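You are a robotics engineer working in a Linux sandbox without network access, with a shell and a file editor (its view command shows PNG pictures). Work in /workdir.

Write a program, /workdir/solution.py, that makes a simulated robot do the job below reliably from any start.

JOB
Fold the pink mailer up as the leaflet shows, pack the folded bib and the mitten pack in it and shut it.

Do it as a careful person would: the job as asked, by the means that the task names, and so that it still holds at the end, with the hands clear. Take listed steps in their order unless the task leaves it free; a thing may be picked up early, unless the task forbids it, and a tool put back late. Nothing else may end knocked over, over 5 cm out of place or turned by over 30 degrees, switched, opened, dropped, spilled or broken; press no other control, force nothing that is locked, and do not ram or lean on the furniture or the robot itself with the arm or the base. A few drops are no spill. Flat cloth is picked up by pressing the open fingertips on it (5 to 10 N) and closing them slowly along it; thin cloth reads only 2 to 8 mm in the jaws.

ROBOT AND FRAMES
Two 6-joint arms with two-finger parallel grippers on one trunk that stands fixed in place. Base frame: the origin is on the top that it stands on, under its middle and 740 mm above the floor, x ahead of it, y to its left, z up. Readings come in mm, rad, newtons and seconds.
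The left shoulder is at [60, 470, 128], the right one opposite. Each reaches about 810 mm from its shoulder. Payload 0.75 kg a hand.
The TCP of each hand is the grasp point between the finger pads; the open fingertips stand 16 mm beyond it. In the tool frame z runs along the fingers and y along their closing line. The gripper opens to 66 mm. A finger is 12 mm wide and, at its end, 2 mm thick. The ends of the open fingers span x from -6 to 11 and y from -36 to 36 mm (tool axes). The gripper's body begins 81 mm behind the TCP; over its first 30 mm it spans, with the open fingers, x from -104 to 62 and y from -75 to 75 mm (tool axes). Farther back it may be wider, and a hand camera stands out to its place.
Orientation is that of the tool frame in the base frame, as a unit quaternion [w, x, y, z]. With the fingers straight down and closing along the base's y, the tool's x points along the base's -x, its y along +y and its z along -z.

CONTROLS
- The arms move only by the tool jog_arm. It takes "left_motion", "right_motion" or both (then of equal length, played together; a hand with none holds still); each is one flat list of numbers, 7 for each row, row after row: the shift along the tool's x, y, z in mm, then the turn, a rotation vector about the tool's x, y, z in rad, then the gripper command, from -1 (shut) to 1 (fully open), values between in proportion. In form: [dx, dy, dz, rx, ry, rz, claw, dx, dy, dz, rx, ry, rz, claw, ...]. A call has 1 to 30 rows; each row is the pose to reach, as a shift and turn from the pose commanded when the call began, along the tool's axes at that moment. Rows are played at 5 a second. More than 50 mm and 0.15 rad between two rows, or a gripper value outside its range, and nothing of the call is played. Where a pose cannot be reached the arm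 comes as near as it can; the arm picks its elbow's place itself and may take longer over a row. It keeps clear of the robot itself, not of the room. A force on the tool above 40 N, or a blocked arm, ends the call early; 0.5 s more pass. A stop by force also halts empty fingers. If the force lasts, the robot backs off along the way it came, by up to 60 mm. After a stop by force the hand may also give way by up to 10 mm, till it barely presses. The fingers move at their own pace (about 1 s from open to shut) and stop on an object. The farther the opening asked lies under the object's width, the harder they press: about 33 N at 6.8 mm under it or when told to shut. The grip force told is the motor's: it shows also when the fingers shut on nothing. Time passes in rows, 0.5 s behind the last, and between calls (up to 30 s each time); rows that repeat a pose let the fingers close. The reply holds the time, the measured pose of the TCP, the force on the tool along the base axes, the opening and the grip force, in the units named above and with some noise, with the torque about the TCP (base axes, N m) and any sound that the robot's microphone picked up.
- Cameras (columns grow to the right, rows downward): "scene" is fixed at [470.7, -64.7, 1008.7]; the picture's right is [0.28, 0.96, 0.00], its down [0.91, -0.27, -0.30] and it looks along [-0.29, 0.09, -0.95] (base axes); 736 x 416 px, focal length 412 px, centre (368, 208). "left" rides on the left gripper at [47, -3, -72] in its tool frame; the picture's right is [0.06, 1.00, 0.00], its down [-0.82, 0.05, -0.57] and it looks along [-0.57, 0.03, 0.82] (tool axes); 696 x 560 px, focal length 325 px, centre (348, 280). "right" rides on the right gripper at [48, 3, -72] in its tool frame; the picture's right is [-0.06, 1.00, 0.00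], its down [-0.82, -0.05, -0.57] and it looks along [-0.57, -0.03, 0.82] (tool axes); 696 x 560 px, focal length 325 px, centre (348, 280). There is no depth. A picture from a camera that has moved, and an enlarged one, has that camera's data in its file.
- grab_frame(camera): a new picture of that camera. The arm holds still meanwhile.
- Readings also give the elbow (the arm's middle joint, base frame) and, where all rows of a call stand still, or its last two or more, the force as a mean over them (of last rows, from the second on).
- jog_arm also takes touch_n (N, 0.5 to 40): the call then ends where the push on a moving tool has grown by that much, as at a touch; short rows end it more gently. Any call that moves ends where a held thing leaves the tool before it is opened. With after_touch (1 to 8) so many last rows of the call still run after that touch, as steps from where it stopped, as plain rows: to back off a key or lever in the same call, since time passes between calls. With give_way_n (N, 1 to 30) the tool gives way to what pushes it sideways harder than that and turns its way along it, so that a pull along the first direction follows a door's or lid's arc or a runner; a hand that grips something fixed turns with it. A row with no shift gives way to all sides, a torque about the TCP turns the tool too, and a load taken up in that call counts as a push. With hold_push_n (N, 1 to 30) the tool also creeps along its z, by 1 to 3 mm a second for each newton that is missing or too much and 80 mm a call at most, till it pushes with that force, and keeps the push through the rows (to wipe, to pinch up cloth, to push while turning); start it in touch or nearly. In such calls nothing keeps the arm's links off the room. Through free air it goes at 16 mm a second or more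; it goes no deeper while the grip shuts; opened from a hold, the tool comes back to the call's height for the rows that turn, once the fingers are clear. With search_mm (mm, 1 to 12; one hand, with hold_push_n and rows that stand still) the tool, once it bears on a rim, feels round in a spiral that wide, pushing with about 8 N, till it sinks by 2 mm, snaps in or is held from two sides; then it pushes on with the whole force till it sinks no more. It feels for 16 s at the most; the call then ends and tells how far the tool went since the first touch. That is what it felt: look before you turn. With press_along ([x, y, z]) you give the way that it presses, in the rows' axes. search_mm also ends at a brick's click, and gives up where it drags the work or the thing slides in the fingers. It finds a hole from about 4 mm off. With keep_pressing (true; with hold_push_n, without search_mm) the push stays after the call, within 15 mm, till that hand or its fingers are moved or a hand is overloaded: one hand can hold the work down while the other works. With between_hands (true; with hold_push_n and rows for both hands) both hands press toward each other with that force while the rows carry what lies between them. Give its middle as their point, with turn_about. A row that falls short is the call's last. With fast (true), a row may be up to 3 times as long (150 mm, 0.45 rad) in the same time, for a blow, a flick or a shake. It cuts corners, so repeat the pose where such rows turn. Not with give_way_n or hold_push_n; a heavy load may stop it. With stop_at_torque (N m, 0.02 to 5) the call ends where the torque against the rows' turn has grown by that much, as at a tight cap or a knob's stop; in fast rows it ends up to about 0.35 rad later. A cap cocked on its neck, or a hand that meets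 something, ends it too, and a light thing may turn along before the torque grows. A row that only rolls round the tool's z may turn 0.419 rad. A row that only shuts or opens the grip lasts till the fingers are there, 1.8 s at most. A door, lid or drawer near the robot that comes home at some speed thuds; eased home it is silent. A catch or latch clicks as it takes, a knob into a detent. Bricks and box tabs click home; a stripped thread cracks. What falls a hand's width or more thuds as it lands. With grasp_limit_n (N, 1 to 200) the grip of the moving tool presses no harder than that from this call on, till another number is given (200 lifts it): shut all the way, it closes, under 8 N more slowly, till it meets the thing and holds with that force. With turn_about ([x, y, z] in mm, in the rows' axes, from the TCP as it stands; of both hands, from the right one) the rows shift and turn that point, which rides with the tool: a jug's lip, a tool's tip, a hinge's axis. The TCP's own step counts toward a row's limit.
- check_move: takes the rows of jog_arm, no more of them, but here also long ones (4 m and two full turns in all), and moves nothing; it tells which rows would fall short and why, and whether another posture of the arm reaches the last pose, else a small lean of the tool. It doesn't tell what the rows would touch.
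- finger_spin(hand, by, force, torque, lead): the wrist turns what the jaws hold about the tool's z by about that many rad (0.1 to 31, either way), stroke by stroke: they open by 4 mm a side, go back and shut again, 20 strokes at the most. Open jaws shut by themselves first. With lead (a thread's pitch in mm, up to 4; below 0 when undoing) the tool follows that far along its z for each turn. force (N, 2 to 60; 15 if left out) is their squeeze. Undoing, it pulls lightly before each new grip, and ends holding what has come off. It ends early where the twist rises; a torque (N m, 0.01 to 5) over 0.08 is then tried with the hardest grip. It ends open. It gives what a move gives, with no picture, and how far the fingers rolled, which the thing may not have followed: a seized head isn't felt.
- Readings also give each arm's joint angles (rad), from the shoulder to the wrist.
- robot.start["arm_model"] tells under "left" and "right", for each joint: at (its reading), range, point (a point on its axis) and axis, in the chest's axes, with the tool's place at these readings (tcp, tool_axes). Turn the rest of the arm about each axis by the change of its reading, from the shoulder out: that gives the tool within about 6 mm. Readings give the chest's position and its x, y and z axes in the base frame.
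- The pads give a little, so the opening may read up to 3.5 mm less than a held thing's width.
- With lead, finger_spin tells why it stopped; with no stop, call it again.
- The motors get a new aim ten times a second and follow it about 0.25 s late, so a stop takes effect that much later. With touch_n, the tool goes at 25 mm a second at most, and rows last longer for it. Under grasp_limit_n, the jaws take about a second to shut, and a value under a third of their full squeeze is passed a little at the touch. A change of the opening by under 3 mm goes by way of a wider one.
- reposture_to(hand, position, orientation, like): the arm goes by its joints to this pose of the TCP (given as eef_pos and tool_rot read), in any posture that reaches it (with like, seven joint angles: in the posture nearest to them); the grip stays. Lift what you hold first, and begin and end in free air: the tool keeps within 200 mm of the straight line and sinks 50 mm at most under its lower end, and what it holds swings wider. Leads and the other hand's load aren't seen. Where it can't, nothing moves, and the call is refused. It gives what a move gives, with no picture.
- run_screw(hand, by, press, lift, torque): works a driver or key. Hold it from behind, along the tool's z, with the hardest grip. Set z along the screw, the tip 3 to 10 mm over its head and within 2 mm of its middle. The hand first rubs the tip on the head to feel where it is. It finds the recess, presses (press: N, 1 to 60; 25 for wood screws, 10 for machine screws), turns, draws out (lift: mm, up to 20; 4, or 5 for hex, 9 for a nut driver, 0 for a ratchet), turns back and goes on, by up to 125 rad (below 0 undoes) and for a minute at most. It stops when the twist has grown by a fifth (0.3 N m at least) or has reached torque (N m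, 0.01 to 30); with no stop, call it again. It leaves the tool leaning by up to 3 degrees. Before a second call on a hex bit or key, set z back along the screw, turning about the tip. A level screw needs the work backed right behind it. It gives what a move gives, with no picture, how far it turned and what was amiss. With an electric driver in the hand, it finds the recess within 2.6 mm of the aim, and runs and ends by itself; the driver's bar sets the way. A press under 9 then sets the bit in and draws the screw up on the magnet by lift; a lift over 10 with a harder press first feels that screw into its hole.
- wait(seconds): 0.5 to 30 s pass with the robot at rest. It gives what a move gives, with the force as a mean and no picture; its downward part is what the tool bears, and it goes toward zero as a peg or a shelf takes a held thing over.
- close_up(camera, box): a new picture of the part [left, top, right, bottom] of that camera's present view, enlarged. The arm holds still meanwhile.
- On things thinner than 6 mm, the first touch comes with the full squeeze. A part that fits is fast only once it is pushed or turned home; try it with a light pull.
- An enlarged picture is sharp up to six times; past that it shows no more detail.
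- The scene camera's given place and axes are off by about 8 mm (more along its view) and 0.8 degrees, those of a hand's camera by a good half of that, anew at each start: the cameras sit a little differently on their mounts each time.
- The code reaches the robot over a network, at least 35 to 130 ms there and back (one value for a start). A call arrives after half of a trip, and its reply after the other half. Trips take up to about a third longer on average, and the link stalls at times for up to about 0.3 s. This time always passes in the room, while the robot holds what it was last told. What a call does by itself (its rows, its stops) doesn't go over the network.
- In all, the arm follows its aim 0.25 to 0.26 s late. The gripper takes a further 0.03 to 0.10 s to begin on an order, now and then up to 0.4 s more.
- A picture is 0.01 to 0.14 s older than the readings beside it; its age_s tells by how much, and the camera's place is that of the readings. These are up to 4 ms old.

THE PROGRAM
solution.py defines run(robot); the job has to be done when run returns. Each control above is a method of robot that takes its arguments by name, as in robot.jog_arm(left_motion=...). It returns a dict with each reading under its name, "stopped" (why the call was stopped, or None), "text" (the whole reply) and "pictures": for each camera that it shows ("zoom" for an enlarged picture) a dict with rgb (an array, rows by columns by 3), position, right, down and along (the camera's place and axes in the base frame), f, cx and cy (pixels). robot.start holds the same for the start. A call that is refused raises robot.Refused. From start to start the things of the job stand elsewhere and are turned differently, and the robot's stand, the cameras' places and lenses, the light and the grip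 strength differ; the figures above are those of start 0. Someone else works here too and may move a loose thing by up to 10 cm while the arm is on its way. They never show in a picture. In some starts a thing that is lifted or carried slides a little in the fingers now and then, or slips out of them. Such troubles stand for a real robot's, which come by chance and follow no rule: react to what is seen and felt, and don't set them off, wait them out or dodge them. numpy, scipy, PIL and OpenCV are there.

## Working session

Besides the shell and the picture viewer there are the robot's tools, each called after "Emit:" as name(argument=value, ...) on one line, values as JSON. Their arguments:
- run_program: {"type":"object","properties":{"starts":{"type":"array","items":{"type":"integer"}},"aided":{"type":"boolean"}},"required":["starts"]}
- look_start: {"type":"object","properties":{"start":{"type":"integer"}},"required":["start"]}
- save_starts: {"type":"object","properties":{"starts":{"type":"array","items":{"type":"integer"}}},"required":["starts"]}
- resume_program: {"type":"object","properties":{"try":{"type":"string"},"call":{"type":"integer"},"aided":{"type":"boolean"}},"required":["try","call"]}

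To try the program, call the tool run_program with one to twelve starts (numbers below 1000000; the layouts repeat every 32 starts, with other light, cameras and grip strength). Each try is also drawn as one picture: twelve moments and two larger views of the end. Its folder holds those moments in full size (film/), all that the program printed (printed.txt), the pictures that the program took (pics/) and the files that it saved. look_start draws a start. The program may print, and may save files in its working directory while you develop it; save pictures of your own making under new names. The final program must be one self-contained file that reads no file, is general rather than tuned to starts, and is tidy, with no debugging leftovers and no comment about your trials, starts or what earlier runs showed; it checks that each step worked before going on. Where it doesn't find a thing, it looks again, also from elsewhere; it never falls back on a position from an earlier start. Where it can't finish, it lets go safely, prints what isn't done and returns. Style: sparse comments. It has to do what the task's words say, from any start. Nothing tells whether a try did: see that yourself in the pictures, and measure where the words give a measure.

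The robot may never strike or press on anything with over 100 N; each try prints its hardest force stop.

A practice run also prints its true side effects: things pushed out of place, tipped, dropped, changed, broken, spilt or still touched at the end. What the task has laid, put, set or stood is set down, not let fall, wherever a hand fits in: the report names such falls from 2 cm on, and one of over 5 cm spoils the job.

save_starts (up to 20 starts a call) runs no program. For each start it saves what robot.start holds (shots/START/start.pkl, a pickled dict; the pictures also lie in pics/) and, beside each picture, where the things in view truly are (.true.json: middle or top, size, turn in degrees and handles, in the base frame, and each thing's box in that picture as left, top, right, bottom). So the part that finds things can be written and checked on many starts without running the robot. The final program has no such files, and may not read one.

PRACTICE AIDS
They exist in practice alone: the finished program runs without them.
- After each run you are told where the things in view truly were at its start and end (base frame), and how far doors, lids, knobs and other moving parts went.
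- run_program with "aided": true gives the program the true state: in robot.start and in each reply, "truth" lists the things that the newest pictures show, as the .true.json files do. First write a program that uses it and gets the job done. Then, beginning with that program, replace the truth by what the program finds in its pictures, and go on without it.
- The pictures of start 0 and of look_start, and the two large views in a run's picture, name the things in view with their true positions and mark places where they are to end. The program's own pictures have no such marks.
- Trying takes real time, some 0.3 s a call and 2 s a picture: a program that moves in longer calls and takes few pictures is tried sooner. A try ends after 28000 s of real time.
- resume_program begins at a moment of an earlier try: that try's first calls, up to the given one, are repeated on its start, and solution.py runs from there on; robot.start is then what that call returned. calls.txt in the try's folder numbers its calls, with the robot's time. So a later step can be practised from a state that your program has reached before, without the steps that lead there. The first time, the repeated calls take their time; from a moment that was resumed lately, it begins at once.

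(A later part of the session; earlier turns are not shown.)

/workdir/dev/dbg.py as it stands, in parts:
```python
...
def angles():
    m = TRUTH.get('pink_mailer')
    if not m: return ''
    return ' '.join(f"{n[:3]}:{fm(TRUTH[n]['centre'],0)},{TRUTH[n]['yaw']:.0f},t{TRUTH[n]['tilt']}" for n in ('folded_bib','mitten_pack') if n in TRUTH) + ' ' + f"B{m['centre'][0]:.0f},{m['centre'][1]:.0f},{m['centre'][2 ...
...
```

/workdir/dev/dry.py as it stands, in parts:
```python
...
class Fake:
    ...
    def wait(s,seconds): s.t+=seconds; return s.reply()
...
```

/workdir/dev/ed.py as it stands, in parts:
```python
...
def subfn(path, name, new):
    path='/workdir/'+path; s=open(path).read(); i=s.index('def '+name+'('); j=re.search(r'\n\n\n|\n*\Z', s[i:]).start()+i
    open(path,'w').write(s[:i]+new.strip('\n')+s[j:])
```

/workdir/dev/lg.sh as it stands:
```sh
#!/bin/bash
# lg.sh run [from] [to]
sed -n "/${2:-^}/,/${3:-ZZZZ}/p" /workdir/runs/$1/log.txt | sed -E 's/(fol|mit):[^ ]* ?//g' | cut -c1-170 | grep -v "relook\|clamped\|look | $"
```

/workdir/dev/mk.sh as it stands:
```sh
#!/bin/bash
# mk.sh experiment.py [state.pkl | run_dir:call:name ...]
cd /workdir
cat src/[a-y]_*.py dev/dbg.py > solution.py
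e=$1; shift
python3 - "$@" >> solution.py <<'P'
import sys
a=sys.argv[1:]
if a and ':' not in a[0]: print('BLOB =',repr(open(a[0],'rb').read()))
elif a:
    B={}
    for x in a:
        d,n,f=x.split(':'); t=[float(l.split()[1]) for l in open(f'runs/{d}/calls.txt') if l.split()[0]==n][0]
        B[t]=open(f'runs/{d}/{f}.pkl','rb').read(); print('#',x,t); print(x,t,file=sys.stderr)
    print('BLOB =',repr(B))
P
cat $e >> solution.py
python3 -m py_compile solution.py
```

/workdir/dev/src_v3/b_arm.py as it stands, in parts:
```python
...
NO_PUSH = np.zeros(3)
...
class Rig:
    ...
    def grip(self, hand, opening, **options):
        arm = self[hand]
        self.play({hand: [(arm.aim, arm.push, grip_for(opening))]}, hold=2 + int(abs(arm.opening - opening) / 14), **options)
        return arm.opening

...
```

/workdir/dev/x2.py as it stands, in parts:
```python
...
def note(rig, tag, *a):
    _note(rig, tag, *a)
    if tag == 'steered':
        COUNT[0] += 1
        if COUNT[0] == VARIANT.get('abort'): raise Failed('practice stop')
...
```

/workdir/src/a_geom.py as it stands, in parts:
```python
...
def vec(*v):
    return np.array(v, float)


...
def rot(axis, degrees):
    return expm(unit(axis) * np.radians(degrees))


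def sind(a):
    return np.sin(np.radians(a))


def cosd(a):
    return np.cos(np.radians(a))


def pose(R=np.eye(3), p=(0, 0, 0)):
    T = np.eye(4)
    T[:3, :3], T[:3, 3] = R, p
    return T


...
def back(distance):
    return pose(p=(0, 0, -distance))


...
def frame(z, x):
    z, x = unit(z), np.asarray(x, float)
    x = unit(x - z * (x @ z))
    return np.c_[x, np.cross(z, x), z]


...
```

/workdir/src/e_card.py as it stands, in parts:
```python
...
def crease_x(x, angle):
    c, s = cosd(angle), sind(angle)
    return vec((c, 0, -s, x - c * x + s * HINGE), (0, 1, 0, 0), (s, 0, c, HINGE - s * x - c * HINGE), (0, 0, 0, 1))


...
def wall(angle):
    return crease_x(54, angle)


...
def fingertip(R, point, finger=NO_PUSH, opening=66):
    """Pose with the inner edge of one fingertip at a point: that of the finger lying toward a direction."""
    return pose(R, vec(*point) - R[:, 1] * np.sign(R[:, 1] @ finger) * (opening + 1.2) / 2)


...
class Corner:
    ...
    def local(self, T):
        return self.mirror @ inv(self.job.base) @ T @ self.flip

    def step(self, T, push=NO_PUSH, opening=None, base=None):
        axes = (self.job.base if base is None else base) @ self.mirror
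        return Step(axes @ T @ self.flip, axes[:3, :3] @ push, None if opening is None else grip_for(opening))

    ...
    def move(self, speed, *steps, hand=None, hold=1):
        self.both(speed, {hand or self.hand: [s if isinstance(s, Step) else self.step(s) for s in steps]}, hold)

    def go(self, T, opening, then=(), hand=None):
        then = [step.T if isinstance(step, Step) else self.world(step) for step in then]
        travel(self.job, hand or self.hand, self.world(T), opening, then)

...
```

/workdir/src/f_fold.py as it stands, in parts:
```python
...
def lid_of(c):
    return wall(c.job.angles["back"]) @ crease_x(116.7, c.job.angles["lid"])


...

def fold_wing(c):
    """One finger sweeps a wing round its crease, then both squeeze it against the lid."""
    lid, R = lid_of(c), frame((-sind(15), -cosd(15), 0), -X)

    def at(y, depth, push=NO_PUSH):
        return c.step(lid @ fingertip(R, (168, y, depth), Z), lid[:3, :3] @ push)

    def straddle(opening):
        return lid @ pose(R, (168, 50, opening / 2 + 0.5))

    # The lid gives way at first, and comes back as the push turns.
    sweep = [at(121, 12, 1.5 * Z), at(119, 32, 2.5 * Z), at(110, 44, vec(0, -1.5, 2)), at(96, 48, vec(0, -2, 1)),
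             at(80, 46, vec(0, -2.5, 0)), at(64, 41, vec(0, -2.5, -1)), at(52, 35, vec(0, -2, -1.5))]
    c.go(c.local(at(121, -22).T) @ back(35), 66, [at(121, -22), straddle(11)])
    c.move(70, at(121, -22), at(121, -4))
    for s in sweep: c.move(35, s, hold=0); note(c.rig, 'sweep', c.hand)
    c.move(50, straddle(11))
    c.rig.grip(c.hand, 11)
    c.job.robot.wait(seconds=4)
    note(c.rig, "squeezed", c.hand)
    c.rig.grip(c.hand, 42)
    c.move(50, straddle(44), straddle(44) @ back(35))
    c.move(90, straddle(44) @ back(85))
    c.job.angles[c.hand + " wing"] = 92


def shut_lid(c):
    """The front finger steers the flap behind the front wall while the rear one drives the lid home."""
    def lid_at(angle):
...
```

```bash
cd /workdir; cat src/g_pack.py src/h_job.py
```

```text
# ---------------------------------------------------------------- the packs

def pack_colour(picture, camera, name):
    """Per pixel, about 1 for the pack's colour and 0 for wood; and where the view is free."""
    rgb = cv2.GaussianBlur(picture["rgb"].astype("f4"), (0, 0), 0.7) + 8
    a, b = np.log(rgb[..., 0] / rgb[..., 1]), np.log(rgb[..., 2] / rgb[..., 1])
    ground = on_plane(picture, camera, np.argwhere(np.ones_like(a))[:, ::-1], 0).reshape(rgb.shape)
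    wood = (abs(ground[..., 0] - 150) < 150) & (abs(ground[..., 1]) < 520) & (b < -0.12) & (a > 0.05)
    a0, b0, light = [np.median(v[wood]) for v in (a, b, rgb.max(2))] if wood.sum() > 500 else (0.24, -0.34, 120)
    colour = (a0 + b0 - a - b) / 0.75 if name == "bib" else (b - a) / 0.7 + 0.15 * (a0 - b0) / 0.7
    return np.clip(colour / (a0 - b0), 0, 1).astype("f4"), (rgb.max(2) > 0.5 * light) | (colour > 0.5 * (a0 - b0))


def find_pack(picture, camera, name, near=(160, 0), reach=600, floor=0):
    """Pose of a pack that lies flat, or None."""
    colour, free = pack_colour(picture, camera, name)
    length, width, height = PACKS[name] / 2
    offsets = np.arange(-reach - 70, reach + 70, 3.0)
    grid = np.dstack(np.meshgrid(near[0] + offsets, near[1] + offsets, floor + 1.6 * height, indexing="ij"))
    uv = pixels(picture, apply(inv(camera), grid))
    seen = (uv > 0).all(2) & (uv < colour.shape[::-1]).all(2) & (abs(grid[..., 0] - 160) < 360)
    plan = (sample((colour - 0.4) * free, uv) * seen).astype("f4")
    best = (-np.inf,)
    for yaw in range(0, 180, 6):
        u, v = abs(np.mgrid[-23:24, -23:24].transpose(1, 2, 0) * 3 @ rot(Z, yaw)[:2, :2]).transpose(2, 0, 1)
        ends, ring = (u > 17) & (u < length) & (v < width), (u < length + 12) & (v < width + 12)
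        template = (ends / ends.sum() - (ring & ~ends) / (ring & ~ends).sum()).astype("f4")
        _, value, _, (j, i) = cv2.minMaxLoc(cv2.matchTemplate(plan, template, cv2.TM_CCORR))
        best = max(best, (value, *grid[i + 23, j + 23, :2], yaw))

    def masked(x, margin=0):
        canvas = np.zeros(colour.shape, "u1")
        for end in (1, -1):
            block = [(u * end, v, floor + w) for u in (0.34 * length - margin, length + margin)
                     for v in (-width - margin, width + margin) for w in (0, 2 * height)]
            corners = pixels(picture, apply(inv(camera) @ flat(*x), block)) - 0.5
            cv2.fillConvexPoly(canvas, cv2.convexHull(np.round(corners * 8).astype("i4")), 1, shift=3)
        return (canvas > 0) & free

    if best[0] < 0.35 or not masked(best[1:], -4).any():
        return None
    level = np.median(colour[masked(best[1:], -4)])
    x, _ = climb(lambda x: (np.minimum(colour[masked(x)], level) - 0.55 * level).sum(), best[1:], np.diag((3, 3, 4)), 5)
    return pose(p=(0, 0, floor)) @ flat(*x)


def search(job, name):
    """Look for a pack on the table, moving the arms out of the way till it shows."""
    first = HANDS[int(job.packs[name][1, 3] < 0 if name in job.packs else name == "bib")]
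    job.packs.pop(name, None)
    for hand in (first, HANDS[first == "left"]):
        for x, y, roll in ((290, 400, 0), (330, 520, 180), (300, 330, 180), (220, 180, 0)):
            travel(job, hand, pose(DOWN @ rot(Z, roll * 0.85 * SIDE[hand]), (x, y * SIDE[hand], 230)), 66)
            for camera in ("scene", hand):
                pack = find_pack(*job.view(camera), name)
                if pack is not None:
                    job.packs[name] = pack
                    return
        park(job, hand)
    raise Failed(f"the {name} was not found")


def choose_grasp(rig, hand, pack, shifts):
    """Pose of the hand in the pack's axes, clear of the robot and as plain as that allows; or None."""
    outward, options = unit(np.r_[pack[:2, 3] - rig[hand].points[0][:2], 0]), []
    for shift in shifts:
        for lean in (0, 15, -15, 25, -25):
            for turn in (0, 180):
                grasp = pose(rot(Z, turn) @ rot(Y, lean) @ DOWN, (shift, 0, 6.5 + abs(lean) / 14))
                gap = min(fixture_gap(hand_points(pack @ grasp @ back(up), 66)) for up in (0, 80))
                if gap > 6:
                    options.append((min(gap, 14) - abs(lean) / 10 - abs(shift) / 7 - (pack @ grasp)[:3, 0] @ outward, grasp))
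    for _, grasp in sorted(options, key=lambda option: -option[0]):
        nearer = pose(p=-7 * outward) @ pack @ grasp
        if rig.allows(hand, nearer @ back(85), nearer @ back(40), nearer):
            return grasp


def draw_out(job, hand, name):
    """Slide a pack that lies too near the robot to be gripped, with the shut fingertips on its top."""
    arm, pack = job.rig[hand], job.packs[name]
    outward = unit(np.r_[pack[:2, 3] - arm.points[0][:2], 0])
    way = 60 * unit(outward + X)
    for x in sorted(range(-30, 31, 15), key=abs):
        for turn in (0, 40, -40):
            R = leaning(yaw_of(frame(Z, -outward)) + turn, 25)
            T = pose(R, apply(pack, (x, 0, PACKS[name][2])) + 6 * outward)
            above, end = pose(p=60 * Z) @ T, pose(p=way) @ T
            if fixture_gap(hand_points(T, 0)) > 3 and job.rig.allows(hand, above, pose(p=-4 * outward) @ T, end):
                travel(job, hand, above, 0, [T, end])
                job.rig.move(45, **{hand: [T, Step(T, -5 * Z), Step(end, -5 * Z), end, pose(p=50 * Z) @ end]})
                job.packs[name] = pose(p=way) @ pack; note(job.rig, "drawn", hand)
                return
    raise Failed(f"the {name} is out of reach")


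def fetch(job, name, shifts=(0,)):
    """Grip a pack, looking at it again on the way down; gives the hand and its pose in the pack's axes."""
    rig = job.rig
    for _ in range(9):
        if name not in job.packs:
            search(job, name)
        pack = job.packs[name]
        hand = HANDS[int(pack[1, 3] < 0)]
        park(job, HANDS[hand == "left"])
        grasp = choose_grasp(rig, hand, pack, shifts)
        if grasp is None:
            draw_out(job, hand, name)
            continue
        travel(job, hand, pack @ grasp @ back(80), 66, [pack @ grasp])
        for up in (30, 0):
            seen = find_pack(*job.view(hand), name, pack[:2, 3], 130, pack[2, 3])
            note(rig, "seen " + name, hand, np.zeros(1) if seen is None else np.r_[seen[:2, 3], yaw_of(seen)])
            if seen is None:
                del job.packs[name]
                break
            job.packs[name] = seen = seen @ flat(0, 0, 180 * (seen[:, 0] @ pack[:, 0] < 0))
            if np.greater(apart(seen, pack), (14, 0.25)).any():
                break
            rig.move(70, **{hand: [seen @ grasp @ back(up)]})
        else:
            rig.grip(hand, 0); note(rig, "gripped", hand)
            if holds(rig[hand], name):
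                del job.packs[name]
                return hand, grasp
            rig.grip(hand, 66)
        rig.move(90, **{hand: [pack @ grasp @ back(80)]})
    raise Failed(f"the {name} could not be gripped")


def holds(arm, name):
    return -5 < arm.opening - PACKS[name][1] < 3


def skim(arm, start, goal):
    """Poses of a hand just over the table, round its arm's foot."""
    foot = np.r_[arm.points[0][:2], 0]
    ends = [complex(*(T[:2, 3] - foot[:2])) for T in (start, goal)]
    rolls = [arm.solve(start)[0][5], arm.posture(goal)[5]]
    turn = np.angle(ends[1] / ends[0]) + rolls[1] - rolls[0]
    turn += np.angle(np.exp(1j * (np.angle(complex(*goal[:2, 1]) / complex(*start[:2, 1])) - turn)))
    way = []
    for t in np.linspace(0, 1, 13):
        radius = max(abs(ends[0]) * (1 - t) + abs(ends[1]) * t, 178 * (0 < t < 1))
        spot = radius * np.exp(1j * (np.angle(ends[0]) + t * np.angle(ends[1] / ends[0])))
        R = expm(Z * turn * t) @ blend(start, pose(expm(-Z * turn)) @ goal, t)[:3, :3]
        way.append(pose(R, foot + (spot.real, spot.imag, start[2, 3] * (1 - t) + goal[2, 3] * t + 10)))
    return way


def carry(job, name, hand, speed, way):
    if not job.rig.move(speed, **{hand: way}) or not holds(job.rig[hand], name):
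        raise Failed(f"the {name} slipped or met something")


def set_aside(job, name):
    """Put a pack where the folding leaves it alone."""
    hand, grasp = fetch(job, name, (0, 25, -25))
    arm = job.rig[hand]
    spot = flat(230, 452 * arm.side, 0) @ flat(0, 0, 180 * (grasp[0, 0] > 0))
    carry(job, name, hand, 90, skim(arm, arm.target, spot @ grasp) + [spot @ grasp]); note(job.rig, "aside", hand)
    job.rig.grip(hand, 66)
    job.rig.move(90, **{hand: [spot @ grasp @ back(70)]})
    job.packs[name] = spot


def in_tray(job, name, pack):
    length, width, _ = PACKS[name] / 2
    return (abs(apply(inv(job.base) @ pack, [(u, v, 0) for u in (length, -length) for v in (width, -width)])) < (50, 75, 99)).all()


def put_in(job, name):
    """Lay a pack into the tray, on what is there; the hand leans forward to keep off the open lid."""
    hand, grasp = fetch(job, name)
    arm, side = job.rig[hand], SIDE[hand]
    turn, floor = flat(0, 0, 90 * side * np.sign(grasp[0, 0])), 2.4 + sum(PACKS[other][2] for other in job.packed)
    spot = np.mean([(-10, 0), *job.packed.values()], axis=0)

    def at(x, y, z, lean=9):
        return job.base @ pose(rot(Y, lean), (x, y, z)) @ turn @ grasp

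    low, now = at(*spot, floor + 6), (inv(job.base) @ arm.target)[:3, 3]
    if abs(now[1]) > 150:
        carry(job, name, hand, 110, skim(arm, arm.target, at(25, 175 * side, 0, 0)))
    over = at(15, 165 * side, 78) if abs(now[1]) > 150 else pose(p=(84 - now[2]) * Z) @ arm.target
    carry(job, name, hand, 90, [over, at(8, spot[1], 78)])
    carry(job, name, hand, 60, [low])
    job.rig.grip(hand, PACKS[name][1] + 6); note(job.rig, "laid", hand)
    job.rig.move(60, **{hand: [low @ back(25)]})
    job.rig.move(90, **{hand: [Step(at(22, 0, 100), grip=1)]})
    check_packed(job, name, hand)


def check_packed(job, name, camera):
    floor = 2.4 + sum(PACKS[other][2] for other in job.packed)
    pack = find_pack(*job.view(camera), name, job.base[:2, 3], 50, floor); note(job.rig, "in tray", None, [0] if pack is None else np.r_[(inv(job.base) @ pack)[:2, 3], yaw_of(inv(job.base) @ pack)])
    if pack is not None and in_tray(job, name, pack):
        job.packed[name] = (inv(job.base) @ pack)[:2, 3]


# ---------------------------------------------------------------- the job

class Job:
    """What is known of the room: the mailer's pose and crease angles, and where the packs are."""

    def __init__(self, robot):
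        self.robot, self.rig = robot, Rig(robot)
        self.base, self.angles = np.eye(4), defaultdict(float)
        self.packs, self.packed, self.cleared, self.tries = {}, {}, set(), defaultdict(int)
        self.scene, self.scene_fix, self.surveyed = robot.start["pictures"]["scene"], np.eye(4), False

    def view(self, camera, box=None):
        """A new picture and the true pose of its camera."""
        picture = self.rig.picture(camera, box)
        if camera == "scene":
            return picture, self.scene_fix @ camera_pose(picture)
        arm = self.rig[camera]
        return picture, arm.correction(arm.q) @ camera_pose(picture) @ arm.mount

    def close_view(self, margin=30):
        P = apply(inv(self.scene_fix @ camera_pose(self.scene)), card_points(self))
        uv, border = pixels(self.scene, P), margin * self.scene["f"] / P[:, 2].mean()
        return self.view("scene", np.clip([uv.min(0) - border, uv.max(0) + border], 0, self.scene["rgb"].shape[1::-1]).ravel())


def survey(job):
    """Find the blank, and use it to calibrate the arms and the cameras."""
    job.rig.swing({hand: parked(job.rig[hand]) for hand in HANDS})
    job.base, _ = find_blank(*job.view("scene"))
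    picture, camera = job.close_view()
    before = fit_blank(picture, inv(camera) @ job.base)[0]
    job.base = calibrate(job.rig, job.base)
    after, _, share = fit_blank(job.close_view()[0], before); note(job.rig, "scene", None, [share * 10, *apart(before, after)])
    if share < 0.4 or np.greater(apart(before, after), (4, 0.02)).any():
        raise Failed("the blank was not seen well")
    job.scene_fix, job.surveyed = job.base @ inv(after) @ inv(camera_pose(picture)), True


def clear_table(job):
    for name in PACKS:
        if name not in job.packs:
            search(job, name)
    for name in PACKS:
        if name not in job.cleared:
            set_aside(job, name)
            job.cleared.add(name)


def first_corner(job):
    """The front ear that lies well back from the table's edge, and in its hand's reach."""
    yaw = yaw_of(job.base)
    for hand in HANDS[::1 if yaw + np.clip(job.base[1, 3] / 4, -10, 10) > 0 else -1]:
        c, stand = Corner(job, hand), flat(205, 0, -10 * SIDE[hand])
        first, *then = ear_way(c, stand)
        with suppress(Failed):
            job.rig[hand].posture(first, then)
            return c, stand
    raise Failed("no front ear is in reach")


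def fold_front(job):
    c, stand = first_corner(job)
    if job.angles["front"] < STANDING:
        c.hold(leaning(90, 15, -90), 78, -30, 20)
        if look(job) > 6:
            raise Failed("the mailer has moved")
        pry(c, 78, 135, 50, 38)
        job.angles[c.hand + " front ear"] = 18
        look(job)
        pinch_ear(c, stand)
        c.let_go()
        park(job, c.other)
    else:
        pinch_standing_ear(c, stand)
    roll_wall(c, stand)


def fold_back(job):
    hand = HANDS[int(yaw_of(job.base) > 0)]
    front, c, stand = Corner(job, hand), Corner(job, hand, -1), flat(222, 48 * SIDE[hand], -46 * SIDE[hand])
    front.clamp(stand, CLAMP @ flat(0, 0, 180))
    look(job)
    if job.angles["back"] < STANDING:
        seat = front.seat
        pinch_ear(c, stand, [front.step(crease_x(-280, 6) @ seat), front.step(seat), front.step(seat, CLAMP_PUSH)])
    else:
        pinch_standing_ear(c, stand)
    front.unclamp()
    park(job, c.other)
    roll_wall(c, stand)


def open_ears(job, hand):
    return [end for end, name in ENDS.items() if job.angles[f"{hand} {name} ear"] < 75]


def fold_ears(job):
    hand = next(hand for hand in HANDS[::1 if yaw_of(job.base) > 0 else -1] if open_ears(job, hand))
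    c, folded = Corner(job, hand), []
    c.clamp(flat(215, 0, -6 * SIDE[hand]))
    for end in open_ears(job, hand):
        look(job, *folded)
        fold_ear(Corner(job, hand, end))
        folded.append(f"{hand} {ENDS[end]} ear")
    c.unclamp()


def side_stands(job, hand):
    outer, top, inner = (job.angles[name] for name in PARTS[hand + " side"][0])
    return outer > 78 and top + inner > 150


def fold_side(job, hand):
    c = Corner(job, hand)
    c.clamp(flat(215, 0, -6 * SIDE[hand]))
    look(job)
    if job.angles[hand + " outer"] < 25 and job.angles[hand + " top"] < 30:
        raise_side(c)
        look(job, hand + " side")
        if job.angles[hand + " outer"] < 20:
            raise Failed("the side wall stayed down")
    roll_side(c, 7 * (job.tries[f"lock the {hand} side"] % 2 == 0))
    seat_side(c)
    c.unclamp()
    if side_stands(job, c.other):
        park(job, hand)
        seat_side(Corner(job, c.other))


def pack_up(job, name):
    if name not in job.packs:
        check_packed(job, name, "scene")
    if name not in job.packed:
        put_in(job, name)


def look_at_wing(job, hand):
    Corner(job, hand).go(pose(leaning(-148, 28, 180), (70, 165, 190)), 66)
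    look(job, hand + " wing", hand=hand)


def lid_stand(hand):
    return flat(230, -20 * SIDE[hand], -6 * SIDE[hand])


def fold_lid_parts(job, hand):
    front, c = Corner(job, hand), Corner(job, hand, -1)
    front.clamp(lid_stand(hand), MID_CLAMP)
    look(job)
    if job.angles["flap"] < 42:
        crease_flap(c)
        look(job, "flap")
    if job.angles[hand + " wing"] < 80:
        fold_wing(c)
        look_at_wing(job, hand)
    front.unclamp()


def shut(job):
    c = Corner(job, "right")
    attempt(job, "shut the lid", shut_lid, c)
    look(job, "lid")
    c.go(pose(leaning(-90, 28, 180), (10, 220, 70)), 66)
    look(job, "lid", hand=c.hand)


def withdraw(job):
    """Set down what is held, let go and draw the hands back from wherever they are."""
    rig, near = job.rig, cKDTree(things_points(job))
    for hand, arm in rig.arms.items():
        for _ in range(12):
            if arm.grip > -1 or arm.opening < 40 or arm.target[2, 3] < 9 or apart(arm.tip, arm.target)[0] > 5:
                break
            rig.move(50, **{hand: [pose(p=-min(10, arm.target[2, 3] - 7) * Z) @ arm.target]})
    for arm in sorted(rig.arms.values(), key=lambda arm: (apart(arm.tip, arm.target)[0] < 9, np.linalg.norm(arm.push))):
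        hand = arm.hand
        if arm.push.any() or arm.tip[2, 3] < 40 or near.query(hand_points(arm.tip, arm.opening))[0].min() < 12:
            rig.move(60, **{hand: [arm.tip]})
            rig.grip(hand, min(66, max(arm.opening + 12, 30)), grasp_limit_n=200)
            with suppress(Failed):
                rig.move(70, **{hand: [arm.target @ back(40), pose(p=10 * Z) @ arm.target @ back(55)]}); note(rig, "withdrawn", hand)


def attempt(job, name, action, *arguments):
    try:
        action(*arguments)
    except (Failed, job.robot.Refused) as trouble:
        print(f"{name}: {trouble}")
        withdraw(job)
    park(job, *HANDS)


def steps(job):
    """In order: what is to be done, whether it is, how it is done, the parts to look at afterwards and the tries allowed."""
    a, ears = job.angles, [name for name in PARTS if name.endswith("ear")]
    sides = [hand + " side" for hand in HANDS]
    yield "find the mailer", job.surveyed, survey, [], 3
    yield "move the packs aside", len(job.cleared) == len(PACKS), clear_table, [], 6
    yield "raise the front wall", a["front"] > 70, fold_front, ["front"], 6
    yield "raise the back wall", a["back"] > 70, fold_back, ["back"], 5
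    yield "fold in the ears", not any(open_ears(job, hand) for hand in HANDS), fold_ears, ears, 7
    for i, hand in enumerate(HANDS):
        yield f"lock the {hand} side", side_stands(job, hand), partial(fold_side, hand=hand), sides[:i + 1], 5
    for name in PACKS:
        yield f"pack the {name}", name in job.packed, partial(pack_up, name=name), [], 5
    for hand in HANDS:
        placed = hand == "left" or apart(job.base, lid_stand(hand))[0] < 35
        done = a["flap"] > 42 and a[hand + " wing"] > 80 and placed or a["lid"] > 14
        yield f"crease the flap and the {hand} wing", done, partial(fold_lid_parts, hand=hand), ["flap"], 5
    yield "shut the lid", a["lid"] + a["back"] > 173 and a["flap"] > 78, shut, [], 5


def work(job):
    tries = job.tries
    while to_do := [step for step in steps(job) if not step[1]]:
        name, _, action, parts, allowed = to_do[0]
        tries[name] += 1; begun(job, name, tries[name])
        if tries[name] > allowed:
            return
        attempt(job, name, action, job)
        if job.surveyed and action is not shut:
            look(job, *parts)


def main(job):
    try:
        work(job)
    except (Failed, job.robot.Refused) as trouble:
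        print(trouble)
        with suppress(Failed, job.robot.Refused):
            withdraw(job)
    undone = [name for name, done, *_ in steps(job) if not done]
    print("Not done: " + ", ".join(undone) if undone else "The mailer is packed and shut.")
```

```bash
cd /workdir; cat dev/dbg.py dev/full.py dev/x2.py dev/x3.py dev/ed.py dev/dry3.py dev/dry.py
```

```text
# ---- development helpers
import pickle, os, collections
np.set_printoptions(precision=1, suppress=True, linewidth=200)
TRUTH = {}
SEEN = set()
def short(n): return n.replace('pink mailer ', '').replace('right ', 'R').replace('left ', 'L').replace(' wall', '').replace('wall ', '').replace(' ', '_')
class Spy:
    def __init__(s, robot): s._r = robot; s.start = robot.start; s.Refused = robot.Refused; s.calls = 0; s.note(robot.start)
    def note(s, r):
        if 'truth' in r:
            SEEN.clear()
            for t in r['truth']: TRUTH[short(t['name'])] = t; SEEN.add(short(t['name']))
        if r.get('stopped'): print('   STOP', r['stopped'][:150])
        extra = [l[:160] for l in r['text'].split('\n') if l and 'left_eef_pos' in r and not l.startswith(('clock', 'left_', 'right_', 'chest', 'left joints', 'right joints', 'stop'))]
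        if extra: print('   TXT', extra)
        return r
    def __getattr__(s, n):
        def f(**k): s.calls += 1; return s.note(getattr(s._r, n)(**k))
        return f
def true_box():
    m = TRUTH['pink_mailer']; return flat(*m['centre'][:2], m['yaw'] - 90)
def angles():
    m = TRUTH.get('pink_mailer')
    if not m: return ''
    return ' '.join(f"{n[:3]}:{fm(TRUTH[n]['centre'],0)},{TRUTH[n]['yaw']:.0f},t{TRUTH[n]['tilt']}" for n in ('folded_bib','mitten_pack') if n in TRUTH) + ' ' + f"B{m['centre'][0]:.0f},{m['centre'][1]:.0f},{m['centre'][2]:.0f} {m['yaw']-90:.0f}° " + (f"t{m['tilt']} " if m['tilt'] else '') + ' '.join(f"{n}={t['now']:.0f}" for n, t in sorted(TRUTH.items()) if abs(t.get('now', 0)) > 0.4)
def fm(v,n=1): return ','.join(f'{x:.{n}f}' for x in np.round(v,n)+0)
def show(rig, tag, box, *hands):
    o = f"#{rig.robot.calls} {tag}"
    for h in hands:
        a = rig[h]; T = inv(box) @ a.tip; G = inv(box) @ a.target
        o += f" |{h[0]} {fm(G[:3,3],0)} e {fm(T[:3,3]-G[:3,3])} F {fm(box[:3,:3].T@a.force,0)}" + (f" w{a.opening:.1f}" if 0.5<a.opening<65 else '')
    print(o, '|', angles())
def save(rig, name, **more):
    pickle.dump(dict(more, arms=rig.arms if False else {h: {k: v for k, v in vars(a).items()} for h, a in rig.arms.items()}), open(name + '.pkl', 'wb'))
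    print('saved', name, 'at call', rig.robot.calls)
def restore(robot, blob):
    d = pickle.loads(blob); rig = Rig.__new__(Rig); rig.robot = robot; rig.reply = robot.start; rig.arms = {}; rig.clicks = 0
    for h, v in d['arms'].items():
        a = Arm.__new__(Arm); vars(a).update(v); rig.arms[h] = a
        q = a.q; a.read(robot.start)
        off = apart(a.tip_at(q), a.tip)[0]; print('  restore', h, round(off,1))
        if off > 6:
            a.grip = -1 if a.opening < 8 else grip_for(a.opening); a.rebase()
    return rig, d
import atexit
LOG = []
_play = Rig.play
def _logged(s, tracks, *a, **k):
    r = _play(s, tracks, *a, **k)
    LOG.append(dict(call=s.robot.calls, moved=list(tracks), reply={k: v for k, v in s.reply.items() if k not in ('pictures', 'text')},
                    **{h: dict(q=x.q, aim=x.aim, command=x.command, heading=x.heading.copy(), n=len(tracks.get(h, [])), last=[t[0] for t in tracks.get(h, [])[-3:]]) for h, x in s.arms.items()}))
    return r
Rig.play = _logged
def dump_log(): pickle.dump(LOG, open('log.pkl', 'wb'))
JOB = [None]
def note(rig, tag, hand=None, more=None):
    box = JOB[0].base if JOB[0] else np.eye(4)
    o = f"#{rig.robot.calls} {tag}"
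    if hand:
        a = rig[hand]; T = inv(box) @ a.tip; G = inv(box) @ a.target
        o += f" {hand[0]} {fm(G[:3,3],0)} e {fm(T[:3,3]-G[:3,3],0)} P {fm(box[:3,:3].T@a.push,0)} F{np.linalg.norm(rig['left'].force):.0f}/{np.linalg.norm(rig['right'].force):.0f}" + (f" w{a.opening:.0f}" if 0.5<a.opening<65 else '')
    if more is not None and tag != 'follow': o += ' ' + fm(more)
    now = angles().split(); print(o, '|', ' '.join(w for w in now if w not in PREV)); PREV[:] = now
PREV = []
def resume(robot):
    quiet()
    robot = Spy(robot); rig, d = restore(robot, BLOB if isinstance(BLOB, bytes) else BLOB[min(BLOB, key=lambda t: abs(t - robot.start['clock']))]); job = Job.__new__(Job); JOB[0] = job
    job.robot, job.rig, job.base, job.bias = robot, rig, d['blank'], d.get('bias'); job.angles = defaultdict(float, d.get('angles', {}))
    job.packs, job.scene, job.scene_fix, job.lead = {}, None, np.eye(4), 'left'; vars(job).update(d.get('more', {})); return job
def quiet():
    import sys
    if not DRY[0] and os.getcwd() != '/tmp': sys.stdout = open('log.txt', 'w', buffering=1)
def begin(robot):
    quiet()
    job = JOB[0] = Job(Spy(robot)); job.bias = None; return job
def relook(job):
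    if 'centre' not in TRUTH.get('pink_mailer', {}): return
    if job.bias is None: job.bias = job.base @ inv(true_box())
    e = inv(job.bias @ true_box()) @ job.base
    if np.linalg.norm(e[:2,3]) > 3 or abs(yaw_of(e)) > 2: print('  relook off', fm(e[:2,3]), round(yaw_of(e),1))
    job.base = job.bias @ true_box()
    for k, v in true_angles().items(): job.angles[k] = v
def tname(k): return {'flap': 'tuck_flap'}.get(k, k.replace('left ', 'R').replace('right ', 'L').replace('wing', 'lid_wing').replace(' ', '_'))
def true_angles(): return {k: TRUTH[tname(k)]['now'] for k in panels(collections.defaultdict(float)) if tname(k) in TRUTH and k != 'base'}
def keep(job, name):
    more = {k: v for k, v in vars(job).items() if k not in ('robot', 'rig', 'base', 'bias', 'angles')}
    if more['scene']: more['scene'] = dict(more['scene'], rgb=np.zeros(more['scene']['rgb'].shape[:2] + (0,), 'u1'))
    save(job.rig, name, blank=job.base, bias=job.bias, angles=dict(job.angles), more=more)
ASSUME = {}
TOUCH = set()
def EV(k,d): return float(os.environ.get(k,d))

DRY = [False]
AB = {n: ''.join(w[0] for w in n.split()) if ' ' in n else n for n in CREASES}
_fit = fit_mailer; FITS = []
def fit_mailer(*a):
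    r = _fit(*a); FITS.append((a, r)); return r
def looked(job, before, expected, doubts, agreement):
    x = FITS[-1][1][0]; o = f"#{job.robot.calls} look x{len(FITS)} {fm(x[:3],0)} ag{agreement:.2f} " + ' '.join(f"{AB[n]}={job.angles[n]:.0f}" for p in doubts for n in PARTS[p][0])
    t = None
    if 'centre' in TRUTH.get('pink_mailer', {}):
        if job.bias is None: job.bias = job.base @ inv(true_box())
        T = job.bias @ true_box(); A = true_angles(); t = np.r_[T[:2, 3], yaw_of(T), [A.get(k, 0) for k in CREASES]]; e = x - t
        if np.hypot(*e[:2]) > 2.5 or abs(e[2]) > 1.5: o += ' ERR ' + fm(e[:3]) + ('' if 'pink_mailer' in SEEN else ' stale')
        o += ''.join(f' !{AB[n]}{x[i+3]:.0f}/{t[i+3]:.0f}' for i, n in enumerate(CREASES) if abs(e[i+3]) > (7 if n in ('front', 'back', 'lid') else 15) and tname(n) in SEEN)
    pickle.dump(dict(fits=FITS, true=t, seen=set(SEEN)), open(f'see{job.robot.calls:03d}.pkl', 'wb')); FITS.clear()
    now = angles().split(); print(o, '|', ' '.join(w for w in now if w not in PREV)); PREV[:] = now
def begun(job, name, n):
    print(f"== {name} ({n}) call {job.robot.calls} t={job.rig.reply['clock']:.0f}")
    if not DRY[0]:
        import io, contextlib
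        with contextlib.redirect_stdout(io.StringIO()): keep(job, f'state{job.robot.calls:03d}')
VARIANT = dict(rb=True, lean=(7, 0))
def pick(job, table):
    m = TRUTH['pink_mailer']; s = min(LAYOUT, key=lambda k: np.hypot(*np.subtract(LAYOUT[k], m['centre'][:2])))
    VARIANT.update(table.get(s, {})); print('start', s, VARIANT)
LAYOUT = {0: (220, 46), 1: (287, -10), 2: (265, 45), 3: (238, 10), 4: (192, -13), 5: (201, 48), 6: (193, -96), 7: (219, -74), 8: (162, 25), 9: (191, -3), 10: (240, -73), 11: (176, -59), 12: (159, -60), 13: (187, 24), 14: (150, 59), 15: (172, 68), 16: (171, -91), 17: (217, 59), 18: (254, 45), 19: (188, 11), 20: (152, -13), 21: (245, -27), 22: (198, -5), 23: (183, -31), 24: (247, -23), 25: (213, 45), 26: (204, 52), 27: (214, -49), 28: (176, -36), 29: (184, -55), 30: (172, 21), 31: (169, 53)}
def run(robot):
    main(begin(robot))
_note = note
COUNT = [0]
def note(rig, tag, *a):
    _note(rig, tag, *a)
    if tag == 'steered':
        COUNT[0] += 1
        if COUNT[0] == VARIANT.get('abort'): raise Failed('practice stop')
def run(robot):
    job = begin(robot)
    pick(job, {8: dict(abort=9), 18: dict(abort=6), 23: dict(abort=11), 29: dict(abort=10)})
    main(job)
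def run(robot):
    job = resume(robot); job.scene = robot.grab_frame(camera='scene')['pictures']['scene']
    job.tries['shut the lid'] = 0
    look(job); main(job)
import re
def sub(path, a, b, n=1):
    path='/workdir/'+path; s=open(path).read(); assert s.count(a)>=1, (path,a); open(path,'w').write(s.replace(a,b) if n==0 else s.replace(a,b,n))
def subfn(path, name, new):
    path='/workdir/'+path; s=open(path).read(); i=s.index('def '+name+'('); j=re.search(r'\n\n\n|\n*\Z', s[i:]).start()+i
    open(path,'w').write(s[:i]+new.strip('\n')+s[j:])
# dry run of the whole job after the survey for given layouts
import sys,os,pickle
src=open('/workdir/dev/dry.py').read(); exec(src[:src.index("f=Fake()")]); os.chdir('/tmp'); g['DRY'][0]=True; LAY=pickle.load(open('/workdir/dev/layouts.pkl','rb')); g['TRUTH'].clear()
_r=Fake.reply; HELD=[2.4]
def reply(s):
    r=_r(s)
    for h in s.arms:
        if s.g[h]==-1: r[h+'_grip_width']=HELD[0] if s.arms[h].nominal(s.q[h])[2,3]<250 and HELD[0] else 0
    return r
Fake.reply=reply; g['Job'].view=lambda s,*a:(None,None); g['look']=lambda *a,**k:0
def begun(job,name,n):
    HELD[0]=50 if 'pack' in name else 0 if 'shut' in name else 2.4; WARN.append(f'{name} {n}'); 
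    if os.environ.get('HOOK'): exec(os.environ['HOOK'])
g['begun']=begun
for n in eval(sys.argv[1]):
    f=Fake(); o=io.StringIO(); WARN.clear(); l=LAY[n]
    try:
        with contextlib.redirect_stdout(o):
            job=g['resume'](f); job.angles.clear(); job.base=g['flat'](*l['box']); flat=g['flat']; job.packs={}; job.packed={}; job.cleared=set(); job.surveyed=True; job.tries=collections.defaultdict(int)
            where={'bib':flat(*l.get('folded bib',(150,-300,20))),'mitten pack':flat(*l.get('mitten pack',(150,300,20)))}
            job.rig.swing({h:g['parked'](job.rig[h]) for h in g['HANDS']}); WARN.clear()
            g['find_pack']=lambda p,c,name,near=0,reach=0,*a:job.base@flat(-10,0,90) if reach==50 else job.packs.get(name,where[name])
            g['main'](job)
        print('==',n,'ok',round(f.t),'s')
    except Exception: print('==',n,traceback.format_exc()[-700:])
    print('\n'.join([x[:110] for x in o.getvalue().split('\n') if x and ('TIGHT' in x or 'withdr' in x or x[0] not in '# ')]+[w[:150] for w in WARN if (w[0]!='#' and os.environ.get('V')) or w[0]=='#' and any(k in w for k in os.environ.get('K','swing,limit,j5,hand/,pole,table').split(','))]))
# kinematic dry run of solution.py (needs a BLOB state)
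import os,runpy,sys,io,contextlib,numpy as np,pickle,traceback
G=runpy.run_path('/workdir/solution.py'); g=G['run'].__globals__
class Refused(Exception): pass
class Fake:
    Refused=Refused
    def __init__(s):
        d=pickle.loads(G['BLOB']); s.cmd={h:v['command'].copy() for h,v in d['arms'].items()}; s.t=0
        s.arms={}
        for h,v in d['arms'].items():
            a=G['Arm'].__new__(G['Arm']); vars(a).update(v); s.arms[h]=a
        s.q={h:a.q for h,a in s.arms.items()}; s.g={h:a.grip for h,a in s.arms.items()}; s.start=s.reply(); s.n=0
    def reply(s):
        r={'stopped':None,'text':'','clock':s.t,'pictures':{k:None for k in('left','right','scene','zoom')}}
        for h,a in s.arms.items():
            s.q[h]=a.inverse(s.cmd[h],s.q[h])[0]; T=a.nominal(s.q[h]+a.lag[:,0]*a.gravity(s.q[h])); x,y,z,w=G['Rotation'].from_matrix(T[:3,:3]).as_quat()
            r.update({h+'_eef_pos':T[:3,3],h+'_tool_rot':[w,x,y,z],h+'_joint angles':np.insert(s.q[h],2,0),h+'_grip_width':33*(1+s.g[h]),h+'_wrist_force':[0,0,0]})
        return r
    def jog_arm(s,**k):
        s.n+=1
        for h in s.cmd:
            mm=k.get(h+"_motion")
            if mm is None: continue
            m=np.array(mm).reshape(-1,7); prev=np.eye(4); f=3 if k.get('fast') else 1
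            for r in m:
                T=G['pose'](G['expm'](r[3:6]),r[:3]); dd,aa=G['apart'](prev,T); prev=T
                if dd>50*f or aa>.15*f: raise Refused(f'row too long {dd} {aa}')
                s.q[h]=s.arms[h].inverse(s.cmd[h]@T,s.q[h])[0]
            s.cmd[h]=s.cmd[h]@T; s.g[h]=m[-1,6]
        s.t+=len(m)*.2+.6
        return s.reply()
    def reposture_to(s,hand,position,orientation,like=None):
        w,x,y,z=orientation; s.cmd[hand]=G['pose'](G['Rotation'].from_quat([x,y,z,w]).as_matrix(),position); s.t+=1; s.q[hand]=np.delete(like,2) if like else s.q[hand]; return s.reply()
    def check_move(s,**k): return {'text':''}
    def wait(s,seconds): s.t+=seconds; return s.reply()
    def grab_frame(s,camera): return s.reply()
    def close_up(s,**k): return s.reply()
import collections; g['TRUTH'].update({k:{'now':20.0} for k in 'front back lid tuck_flap Rfront_ear Lfront_ear Rback_ear Lback_ear Router Rtop Rinner Louter Ltop Linner Rlid_wing Llid_wing'.split()})
GEO=dict(g); exec(open('/workdir/dev/geo.py').read(),GEO); WARN=[]
_p=g['Rig'].play
def audit(s,tracks,*a,**k):
    import inspect; swing=inspect.stack()[1].function=='swing'; worst={}; n=max(map(len,tracks.values()))
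    box=g['JOB'][0].base if g['JOB'][0] else np.eye(4); A={g['tname'](k):v for k,v in g['JOB'][0].angles.items()} if g['JOB'][0] else {}
    for i in sorted(set(list(range(0,n,2))+[n-1])):
        P={h:(s[h].tip_at(tracks[h][min(i,len(tracks[h])-1)][0]),33*(1+tracks[h][min(i,len(tracks[h])-1)][2])) if h in tracks else (s[h].target,33*(1+s[h].grip)) for h in s.arms}
        for h in tracks:
            o=[x for x in P if x!=h][0]; c=GEO['clear'](*P[h],A,box,GEO['cloud'](*P[o]),skip=())
            for kk,v in c.items():
                if (swing or kk[1][0]!='f' or kk[0] in('pole','hand','lid','Rlid_wing','Llid_wing','tuck_flap')) and not (not swing and kk[0] in g['TOUCH']): worst[kk]=min(v,worst.get(kk,99))
    b=GEO['brief'](worst,int(os.environ.get('LIM',4)))
    j5=[np.degrees(t[0][3:5]) for h in tracks for t in tracks[h]]
    if not swing and min(abs(j[1]) for j in j5)<18: b+=f' j5={min(abs(j[1]) for j in j5):.0f}'
    Q=np.degrees([t[0] for h in tracks for t in tracks[h]]); m=np.minimum(Q-np.degrees(s['left'].limits[:,0]),np.degrees(s['left'].limits[:,1])-Q).min(0)
    if m.min()<6: b+=f' limit j{m.argmin()+1} {m.min():.0f}'
    if b: WARN.append(f"#{s.robot.calls+1} {'swing' if swing else 'move'} {list(tracks)} {b}")
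    return _p(s,tracks,*a,**k)
g['Rig'].play=audit
f=Fake(); o=io.StringIO(); import os; os.chdir('/tmp')
try:
    with contextlib.redirect_stdout(o): G['run'](f)
    print('dry ok',f.n,'moves',round(f.t),'s')
except Exception: print(o.getvalue()[-400:]); print(traceback.format_exc()[-700:])
if len(sys.argv)>1: print(o.getvalue())
print('\n'.join(WARN))
```

```bash
cd /workdir; ls runs | tail -20; dev/lg.sh 059_start63 | head -60; ls dev/*.sh
```

```text
057_start14
057_start15
057_start16
057_start17
057_start4
057_start5
057_start7
058_start33
058_start38
058_start40
058_start42
058_start45
058_start50
058_start52
058_start53
058_start55
058_start58
058_start61
058_start63
059_start63
   TXT ['2.46 times; it has an f, cx and cy of its own']
  restore left 3.6
  restore right 2.9
#1 look x1 213,5,8 ag0.93  ERR 1.0,-3.3,0.1 !ro89/51 !ri94/49 | B212,7,2 8° Lback_ear=90 Lfront_ear=89 Linner=49 Llid_wing=1 Louter=51 Ltop=47 Rback_ear=90 Rfront_ear=90 
== crease the flap and the left wing (2) call 1 t=856
#7 look x1 230,-20,-6 ag0.94  !ro89/51 !ri94/49 | B229,-20,2 -7°
#13 pinched l -75,50,200 e 0,0,-1 P 0,0,0 F2/3 w2 | B228,-21,2 tuck_flap=2
#15 turned l -40,50,164 e 3,-1,0 P 0,0,0 F3/3 w2 | B227,-21,2 t1 back=83 lid=2 tuck_flap=102
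#19 look x1 229,-20,-7 ag0.93 flap=57 !ro89/51 !ri94/49 | tuck_flap=57
#23 sweep l -90,121,112 e 2,1,-1 P 1,0,0 F5/3 | Rlid_wing=7 back=88 lid=2
#24 sweep l -70,119,114 e 4,2,-1 P 2,0,0 F6/3 | B229,-22,4 -8° t2 Rinner=96 Rlid_wing=14 back=91 front=91 lid=4
#25 sweep l -58,110,116 e 3,2,-1 P 2,-2,0 F6/4 | B229,-23,4 t3 Rlid_wing=30
#26 sweep l -54,96,116 e 0,0,0 P 1,-2,0 F8/3 | B230,-23,4 -7° Rlid_wing=45 lid=5
#27 sweep l -56,80,116 e 1,2,0 P 0,-2,0 F6/5 | B230,-24,2 t1 Rlid_wing=79 front=90 lid=-1
#28 sweep l -61,64,115 e -2,1,0 P -1,-2,0 F6/4 | Rlid_wing=117 back=90 lid=-2
#29 sweep l -67,52,115 e -3,0,-1 P -1,-2,0 F6/5 | Rlid_wing=134 back=85
#32 squeezed l -62,50,115 e 4,1,0 P 0,0,0 F4/4 w11 | Rlid_wing=161 back=84 lid=1
#38 look x1 230,-23,-6 ag0.98 lw=94 !ri94/49 | Rlid_wing=94
#44 look x1 231,-23,-6 ag0.90 flap=54 !ro89/51 !ri94/49 | B231,-22,2
== crease the flap and the right wing (1) call 44 t=950
#50 look x1 230,21,8 ag0.88  !ro89/51 !ri94/49 | B228,21,2 8°
#54 sweep r -89,-121,112 e 2,-1,-1 P 1,0,0 F2/6 | B228,22,2 Llid_wing=7 back=88 lid=2
#55 sweep r -69,-119,114 e 0,-1,-1 P 2,0,0 F3/6 | B232,23,4 9° t3 Llid_wing=8 Louter=50 Rtop=83 back=89 front=91 lid=4
#56 sweep r -57,-110,116 e -1,-2,-1 P 2,1,0 F7/10 w65 | B234,25,6 10° t4 Llid_wing=27 Louter=52 back=83 lid=7
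#57 sweep r -53,-96,116 e -2,-4,-1 P 1,2,0 F10/19 w64 | B240,34,6 6° t5 Llid_wing=30 Louter=53 back=82 lid=8
#58 sweep r -55,-80,116 e -6,-4,-4 P 0,2,0 F13/22 w64 | B245,40,6 4° t4 Linner=50 Llid_wing=33 Louter=54 lid=6
#59 sweep r -60,-64,115 e -4,-2,-3 P -1,2,0 F8/8 | B242,37,4 3° t2 Linner=54 Llid_wing=78 Louter=56
#60 sweep r -66,-52,115 e -5,-2,-4 P -1,2,0 F6/7 | B239,35,2 Llid_wing=106 Louter=60 lid=-2
#63 squeezed r -62,-50,115 e 3,-1,-1 P 0,0,0 F4/4 w12 | B232,30,2 5° Linner=49 Llid_wing=146 back=83 front=90 lid=2
#69 look x1 234,14,7 ag0.91 rw=107 ERR 1.9,-14.9,-0.4 !rw107/89 !ro89/47 !rt86/47 !ri94/49 | B232,28,2 7° Llid_wing=89 Louter=47
#75 look x1 232,25,8 ag0.92 flap=55 !rw107/88 !ro89/47 !rt86/46 !ri94/49 | B231,24,2 8° Llid_wing=88 Ltop=46
== shut the lid (1) call 75 t=1018
#80 rim l 0,85,66 e 0,-2,0 P 0,0,-16 F14/3 | B231,22,2
#83 steered r -72,30,200 e 0,1,1 P 0,0,0 F14/3 | lid=2 tuck_flap=58
#84 steered r -40,30,188 e 0,0,-2 P 1,0,-1 F14/7 | Linner=48 Llid_wing=86 back=90 lid=7 tuck_flap=68
#85 steered r -15,30,167 e -1,0,-1 P 0,0,-2 F14/4 w55 | back=91 lid=14 tuck_flap=83
#86 steered r 4,30,138 e 1,1,0 P 0,0,-3 F13/7 w49 | Linner=50 Llid_wing=80 lid=25 tuck_flap=97
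#87 steered r 7,30,120 e 0,1,3 P -1,0,-3 F14/8 w48 | Llid_wing=68 lid=33 tuck_flap=106
#88 steered r 11,30,108 e -2,3,8 P -1,0,-3 F14/14 w46 | Lback_ear=88 Llid_wing=63 lid=37 tuck_flap=114
#89 steered r 14,30,98 e -6,5,14 P -1,0,-3 F14/16 w47 | Lback_ear=86 Llid_wing=61 tuck_flap=120
#90 steered r 17,30,89 e -11,7,16 P -1,0,-3 F15/18 w48 | Llid_wing=59 lid=38 tuck_flap=126
shut the lid: the lid is caught
#93 withdrawn r 22,11,161 e 1,0,-3 P 0,0,0 F14/2 w58 | B233,21,2 9° Lback_ear=87 Linner=44 Llid_wing=69 lid=19 tuck_flap=72
#96 withdrawn l 0,122,115 e -1,0,-1 P 0,0,0 F4/2 w30 | lid=18
#100 look x1 233,20,10 ag0.91 lid=25 flap=53 !flap53/72 !rw107/69 !ro89/41 !rt86/42 !ri94/44 | Louter=41 Ltop=42
#105 look x4 236,3,8 ag0.90 lid=20 flap=75 ERR 3.2,-18.8,-0.8 !rw107/69 !ro89/41 !rt86/42 !ri94/44 | 
== shut the lid (2) call 106 t=1088
#111 rim l 0,85,66 e 0,-1,0 P 0,0,-16 F14/2 | B233,20,2 8°
#113 steered r -14,30,166 e 2,1,-2 P 0,0,0 F13/4 | tuck_flap=79
#114 steered r -5,30,153 e -1,0,-1 P 0,0,-1 F12/2 | lid=23 tuck_flap=88
#115 steered r -1,30,151 e -1,-1,-1 P -1,0,-2 F13/9 w55 | lid=22 tuck_flap=90
#116 steered r 4,30,138 e 0,-1,-1 P 0,0,-3 F13/9 w48 | Linner=45 Llid_wing=68 lid=25 tuck_flap=100
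#117 steered r 7,30,120 e -1,0,-1 P -1,0,-3 F13/3 w48 | Linner=48 Llid_wing=71 lid=34 tuck_flap=112
#118 steered r 11,30,108 e -5,1,2 P -1,0,-3 F15/9 w46 | Linner=47 Llid_wing=70 lid=37 tuck_flap=122
#119 steered r 14,30,98 e -9,3,7 P -1,0,-3 F13/14 w47 | Lback_ear=86 tuck_flap=128
#120 steered r 17,30,89 e -13,5,12 P -1,0,-3 F14/19 w48 | tuck_flap=130
shut the lid: the lid is caught
#123 withdrawn r 20,9,157 e -1,1,-1 P 0,0,0 F13/3 w59 | B234,20,2 9° Lback_ear=87 Llid_wing=71 lid=21 tuck_flap=74
#126 withdrawn l 1,123,115 e 0,1,-1 P 0,0,0 F4/2 w30 | lid=20
#130 look x1 235,20,10 ag0.92 lid=23 flap=64 !rw107/71 !ro89/41 !rt86/44 !ri94/47 | Ltop=44
dev/lg.sh
dev/mk.sh
```

```bash
cd /workdir; mkdir -p dev/bak58; cp src/*.py dev/bak58/; python3 - <<'P'
import sys; sys.path.insert(0,'dev')
from ed import *
subfn('src/f_fold.py','fold_wing','''
def fold_wing(c):
    """One finger sweeps a wing round its crease, then both squeeze it against the lid."""
    lid, R = lid_of(c), frame((-sind(15), -cosd(15), 0), -X)
    pushed = wall(91) @ crease_x(116.7, c.job.angles["lid"])  # the lid gives way as far as the back wall can

    def at(panel, y, depth, turn, push=NO_PUSH):
        return c.step(panel @ fingertip(rot(X, -turn) @ R, (168, y, depth), Z), panel[:3, :3] @ push)

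    def straddle(opening):
        return lid @ pose(R, (168, 50, opening / 2 + 0.5))

    start = at(lid, 120, -22, 16)
    sweep = [at(pushed, y, depth, turn, vec(0, *push)) for y, depth, turn, *push in (
        (120, 16, 16, 0, 2), (116, 30, 16, -0.5, 2.5), (109, 40, 16, -1.5, 2), (98, 45, 16, -2, 1),
        (84, 42, 10, -2.5, 0), (67, 33, 0, -2.5, -1), (53, 23, 0, -2, -1.5))]
    c.go(c.local(start.T) @ back(35), 66, [start, sweep[3], straddle(11)])
    c.move(70, start, at(lid, 120, -4, 16))
    for s in sweep: c.move(35, s, hold=0); note(c.rig, 'sweep', c.hand)
    c.move(50, straddle(11))
    c.rig.grip(c.hand, 11)
    c.job.robot.wait(seconds=4)
    note(c.rig, "squeezed", c.hand)
    c.rig.grip(c.hand, 42)
    c.move(50, straddle(44), straddle(44) @ back(35))
    c.move(90, straddle(44) @ back(85))
    c.job.angles[c.hand + " wing"] = 92
''')
P
dev/mk.sh dev/full.py runs/051_start10/fold_front.pkl; time V=1 K=swing,j,pole,hand/,table python3 dev/dry3.py "[0]"
```

```text
== 0 ok 836 s
The mailer is packed and shut.
move the packs aside 1
raise the front wall 1
raise the back wall 1
fold in the ears 1
fold in the ears 2
lock the left side 1
lock the right side 1
pack the bib 1
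pack the mitten pack 1
crease the flap and the left wing 1
crease the flap and the right wing 1
shut the lid 1
real	2m12.943s
user	2m12.404s
sys	0m0.208s
```

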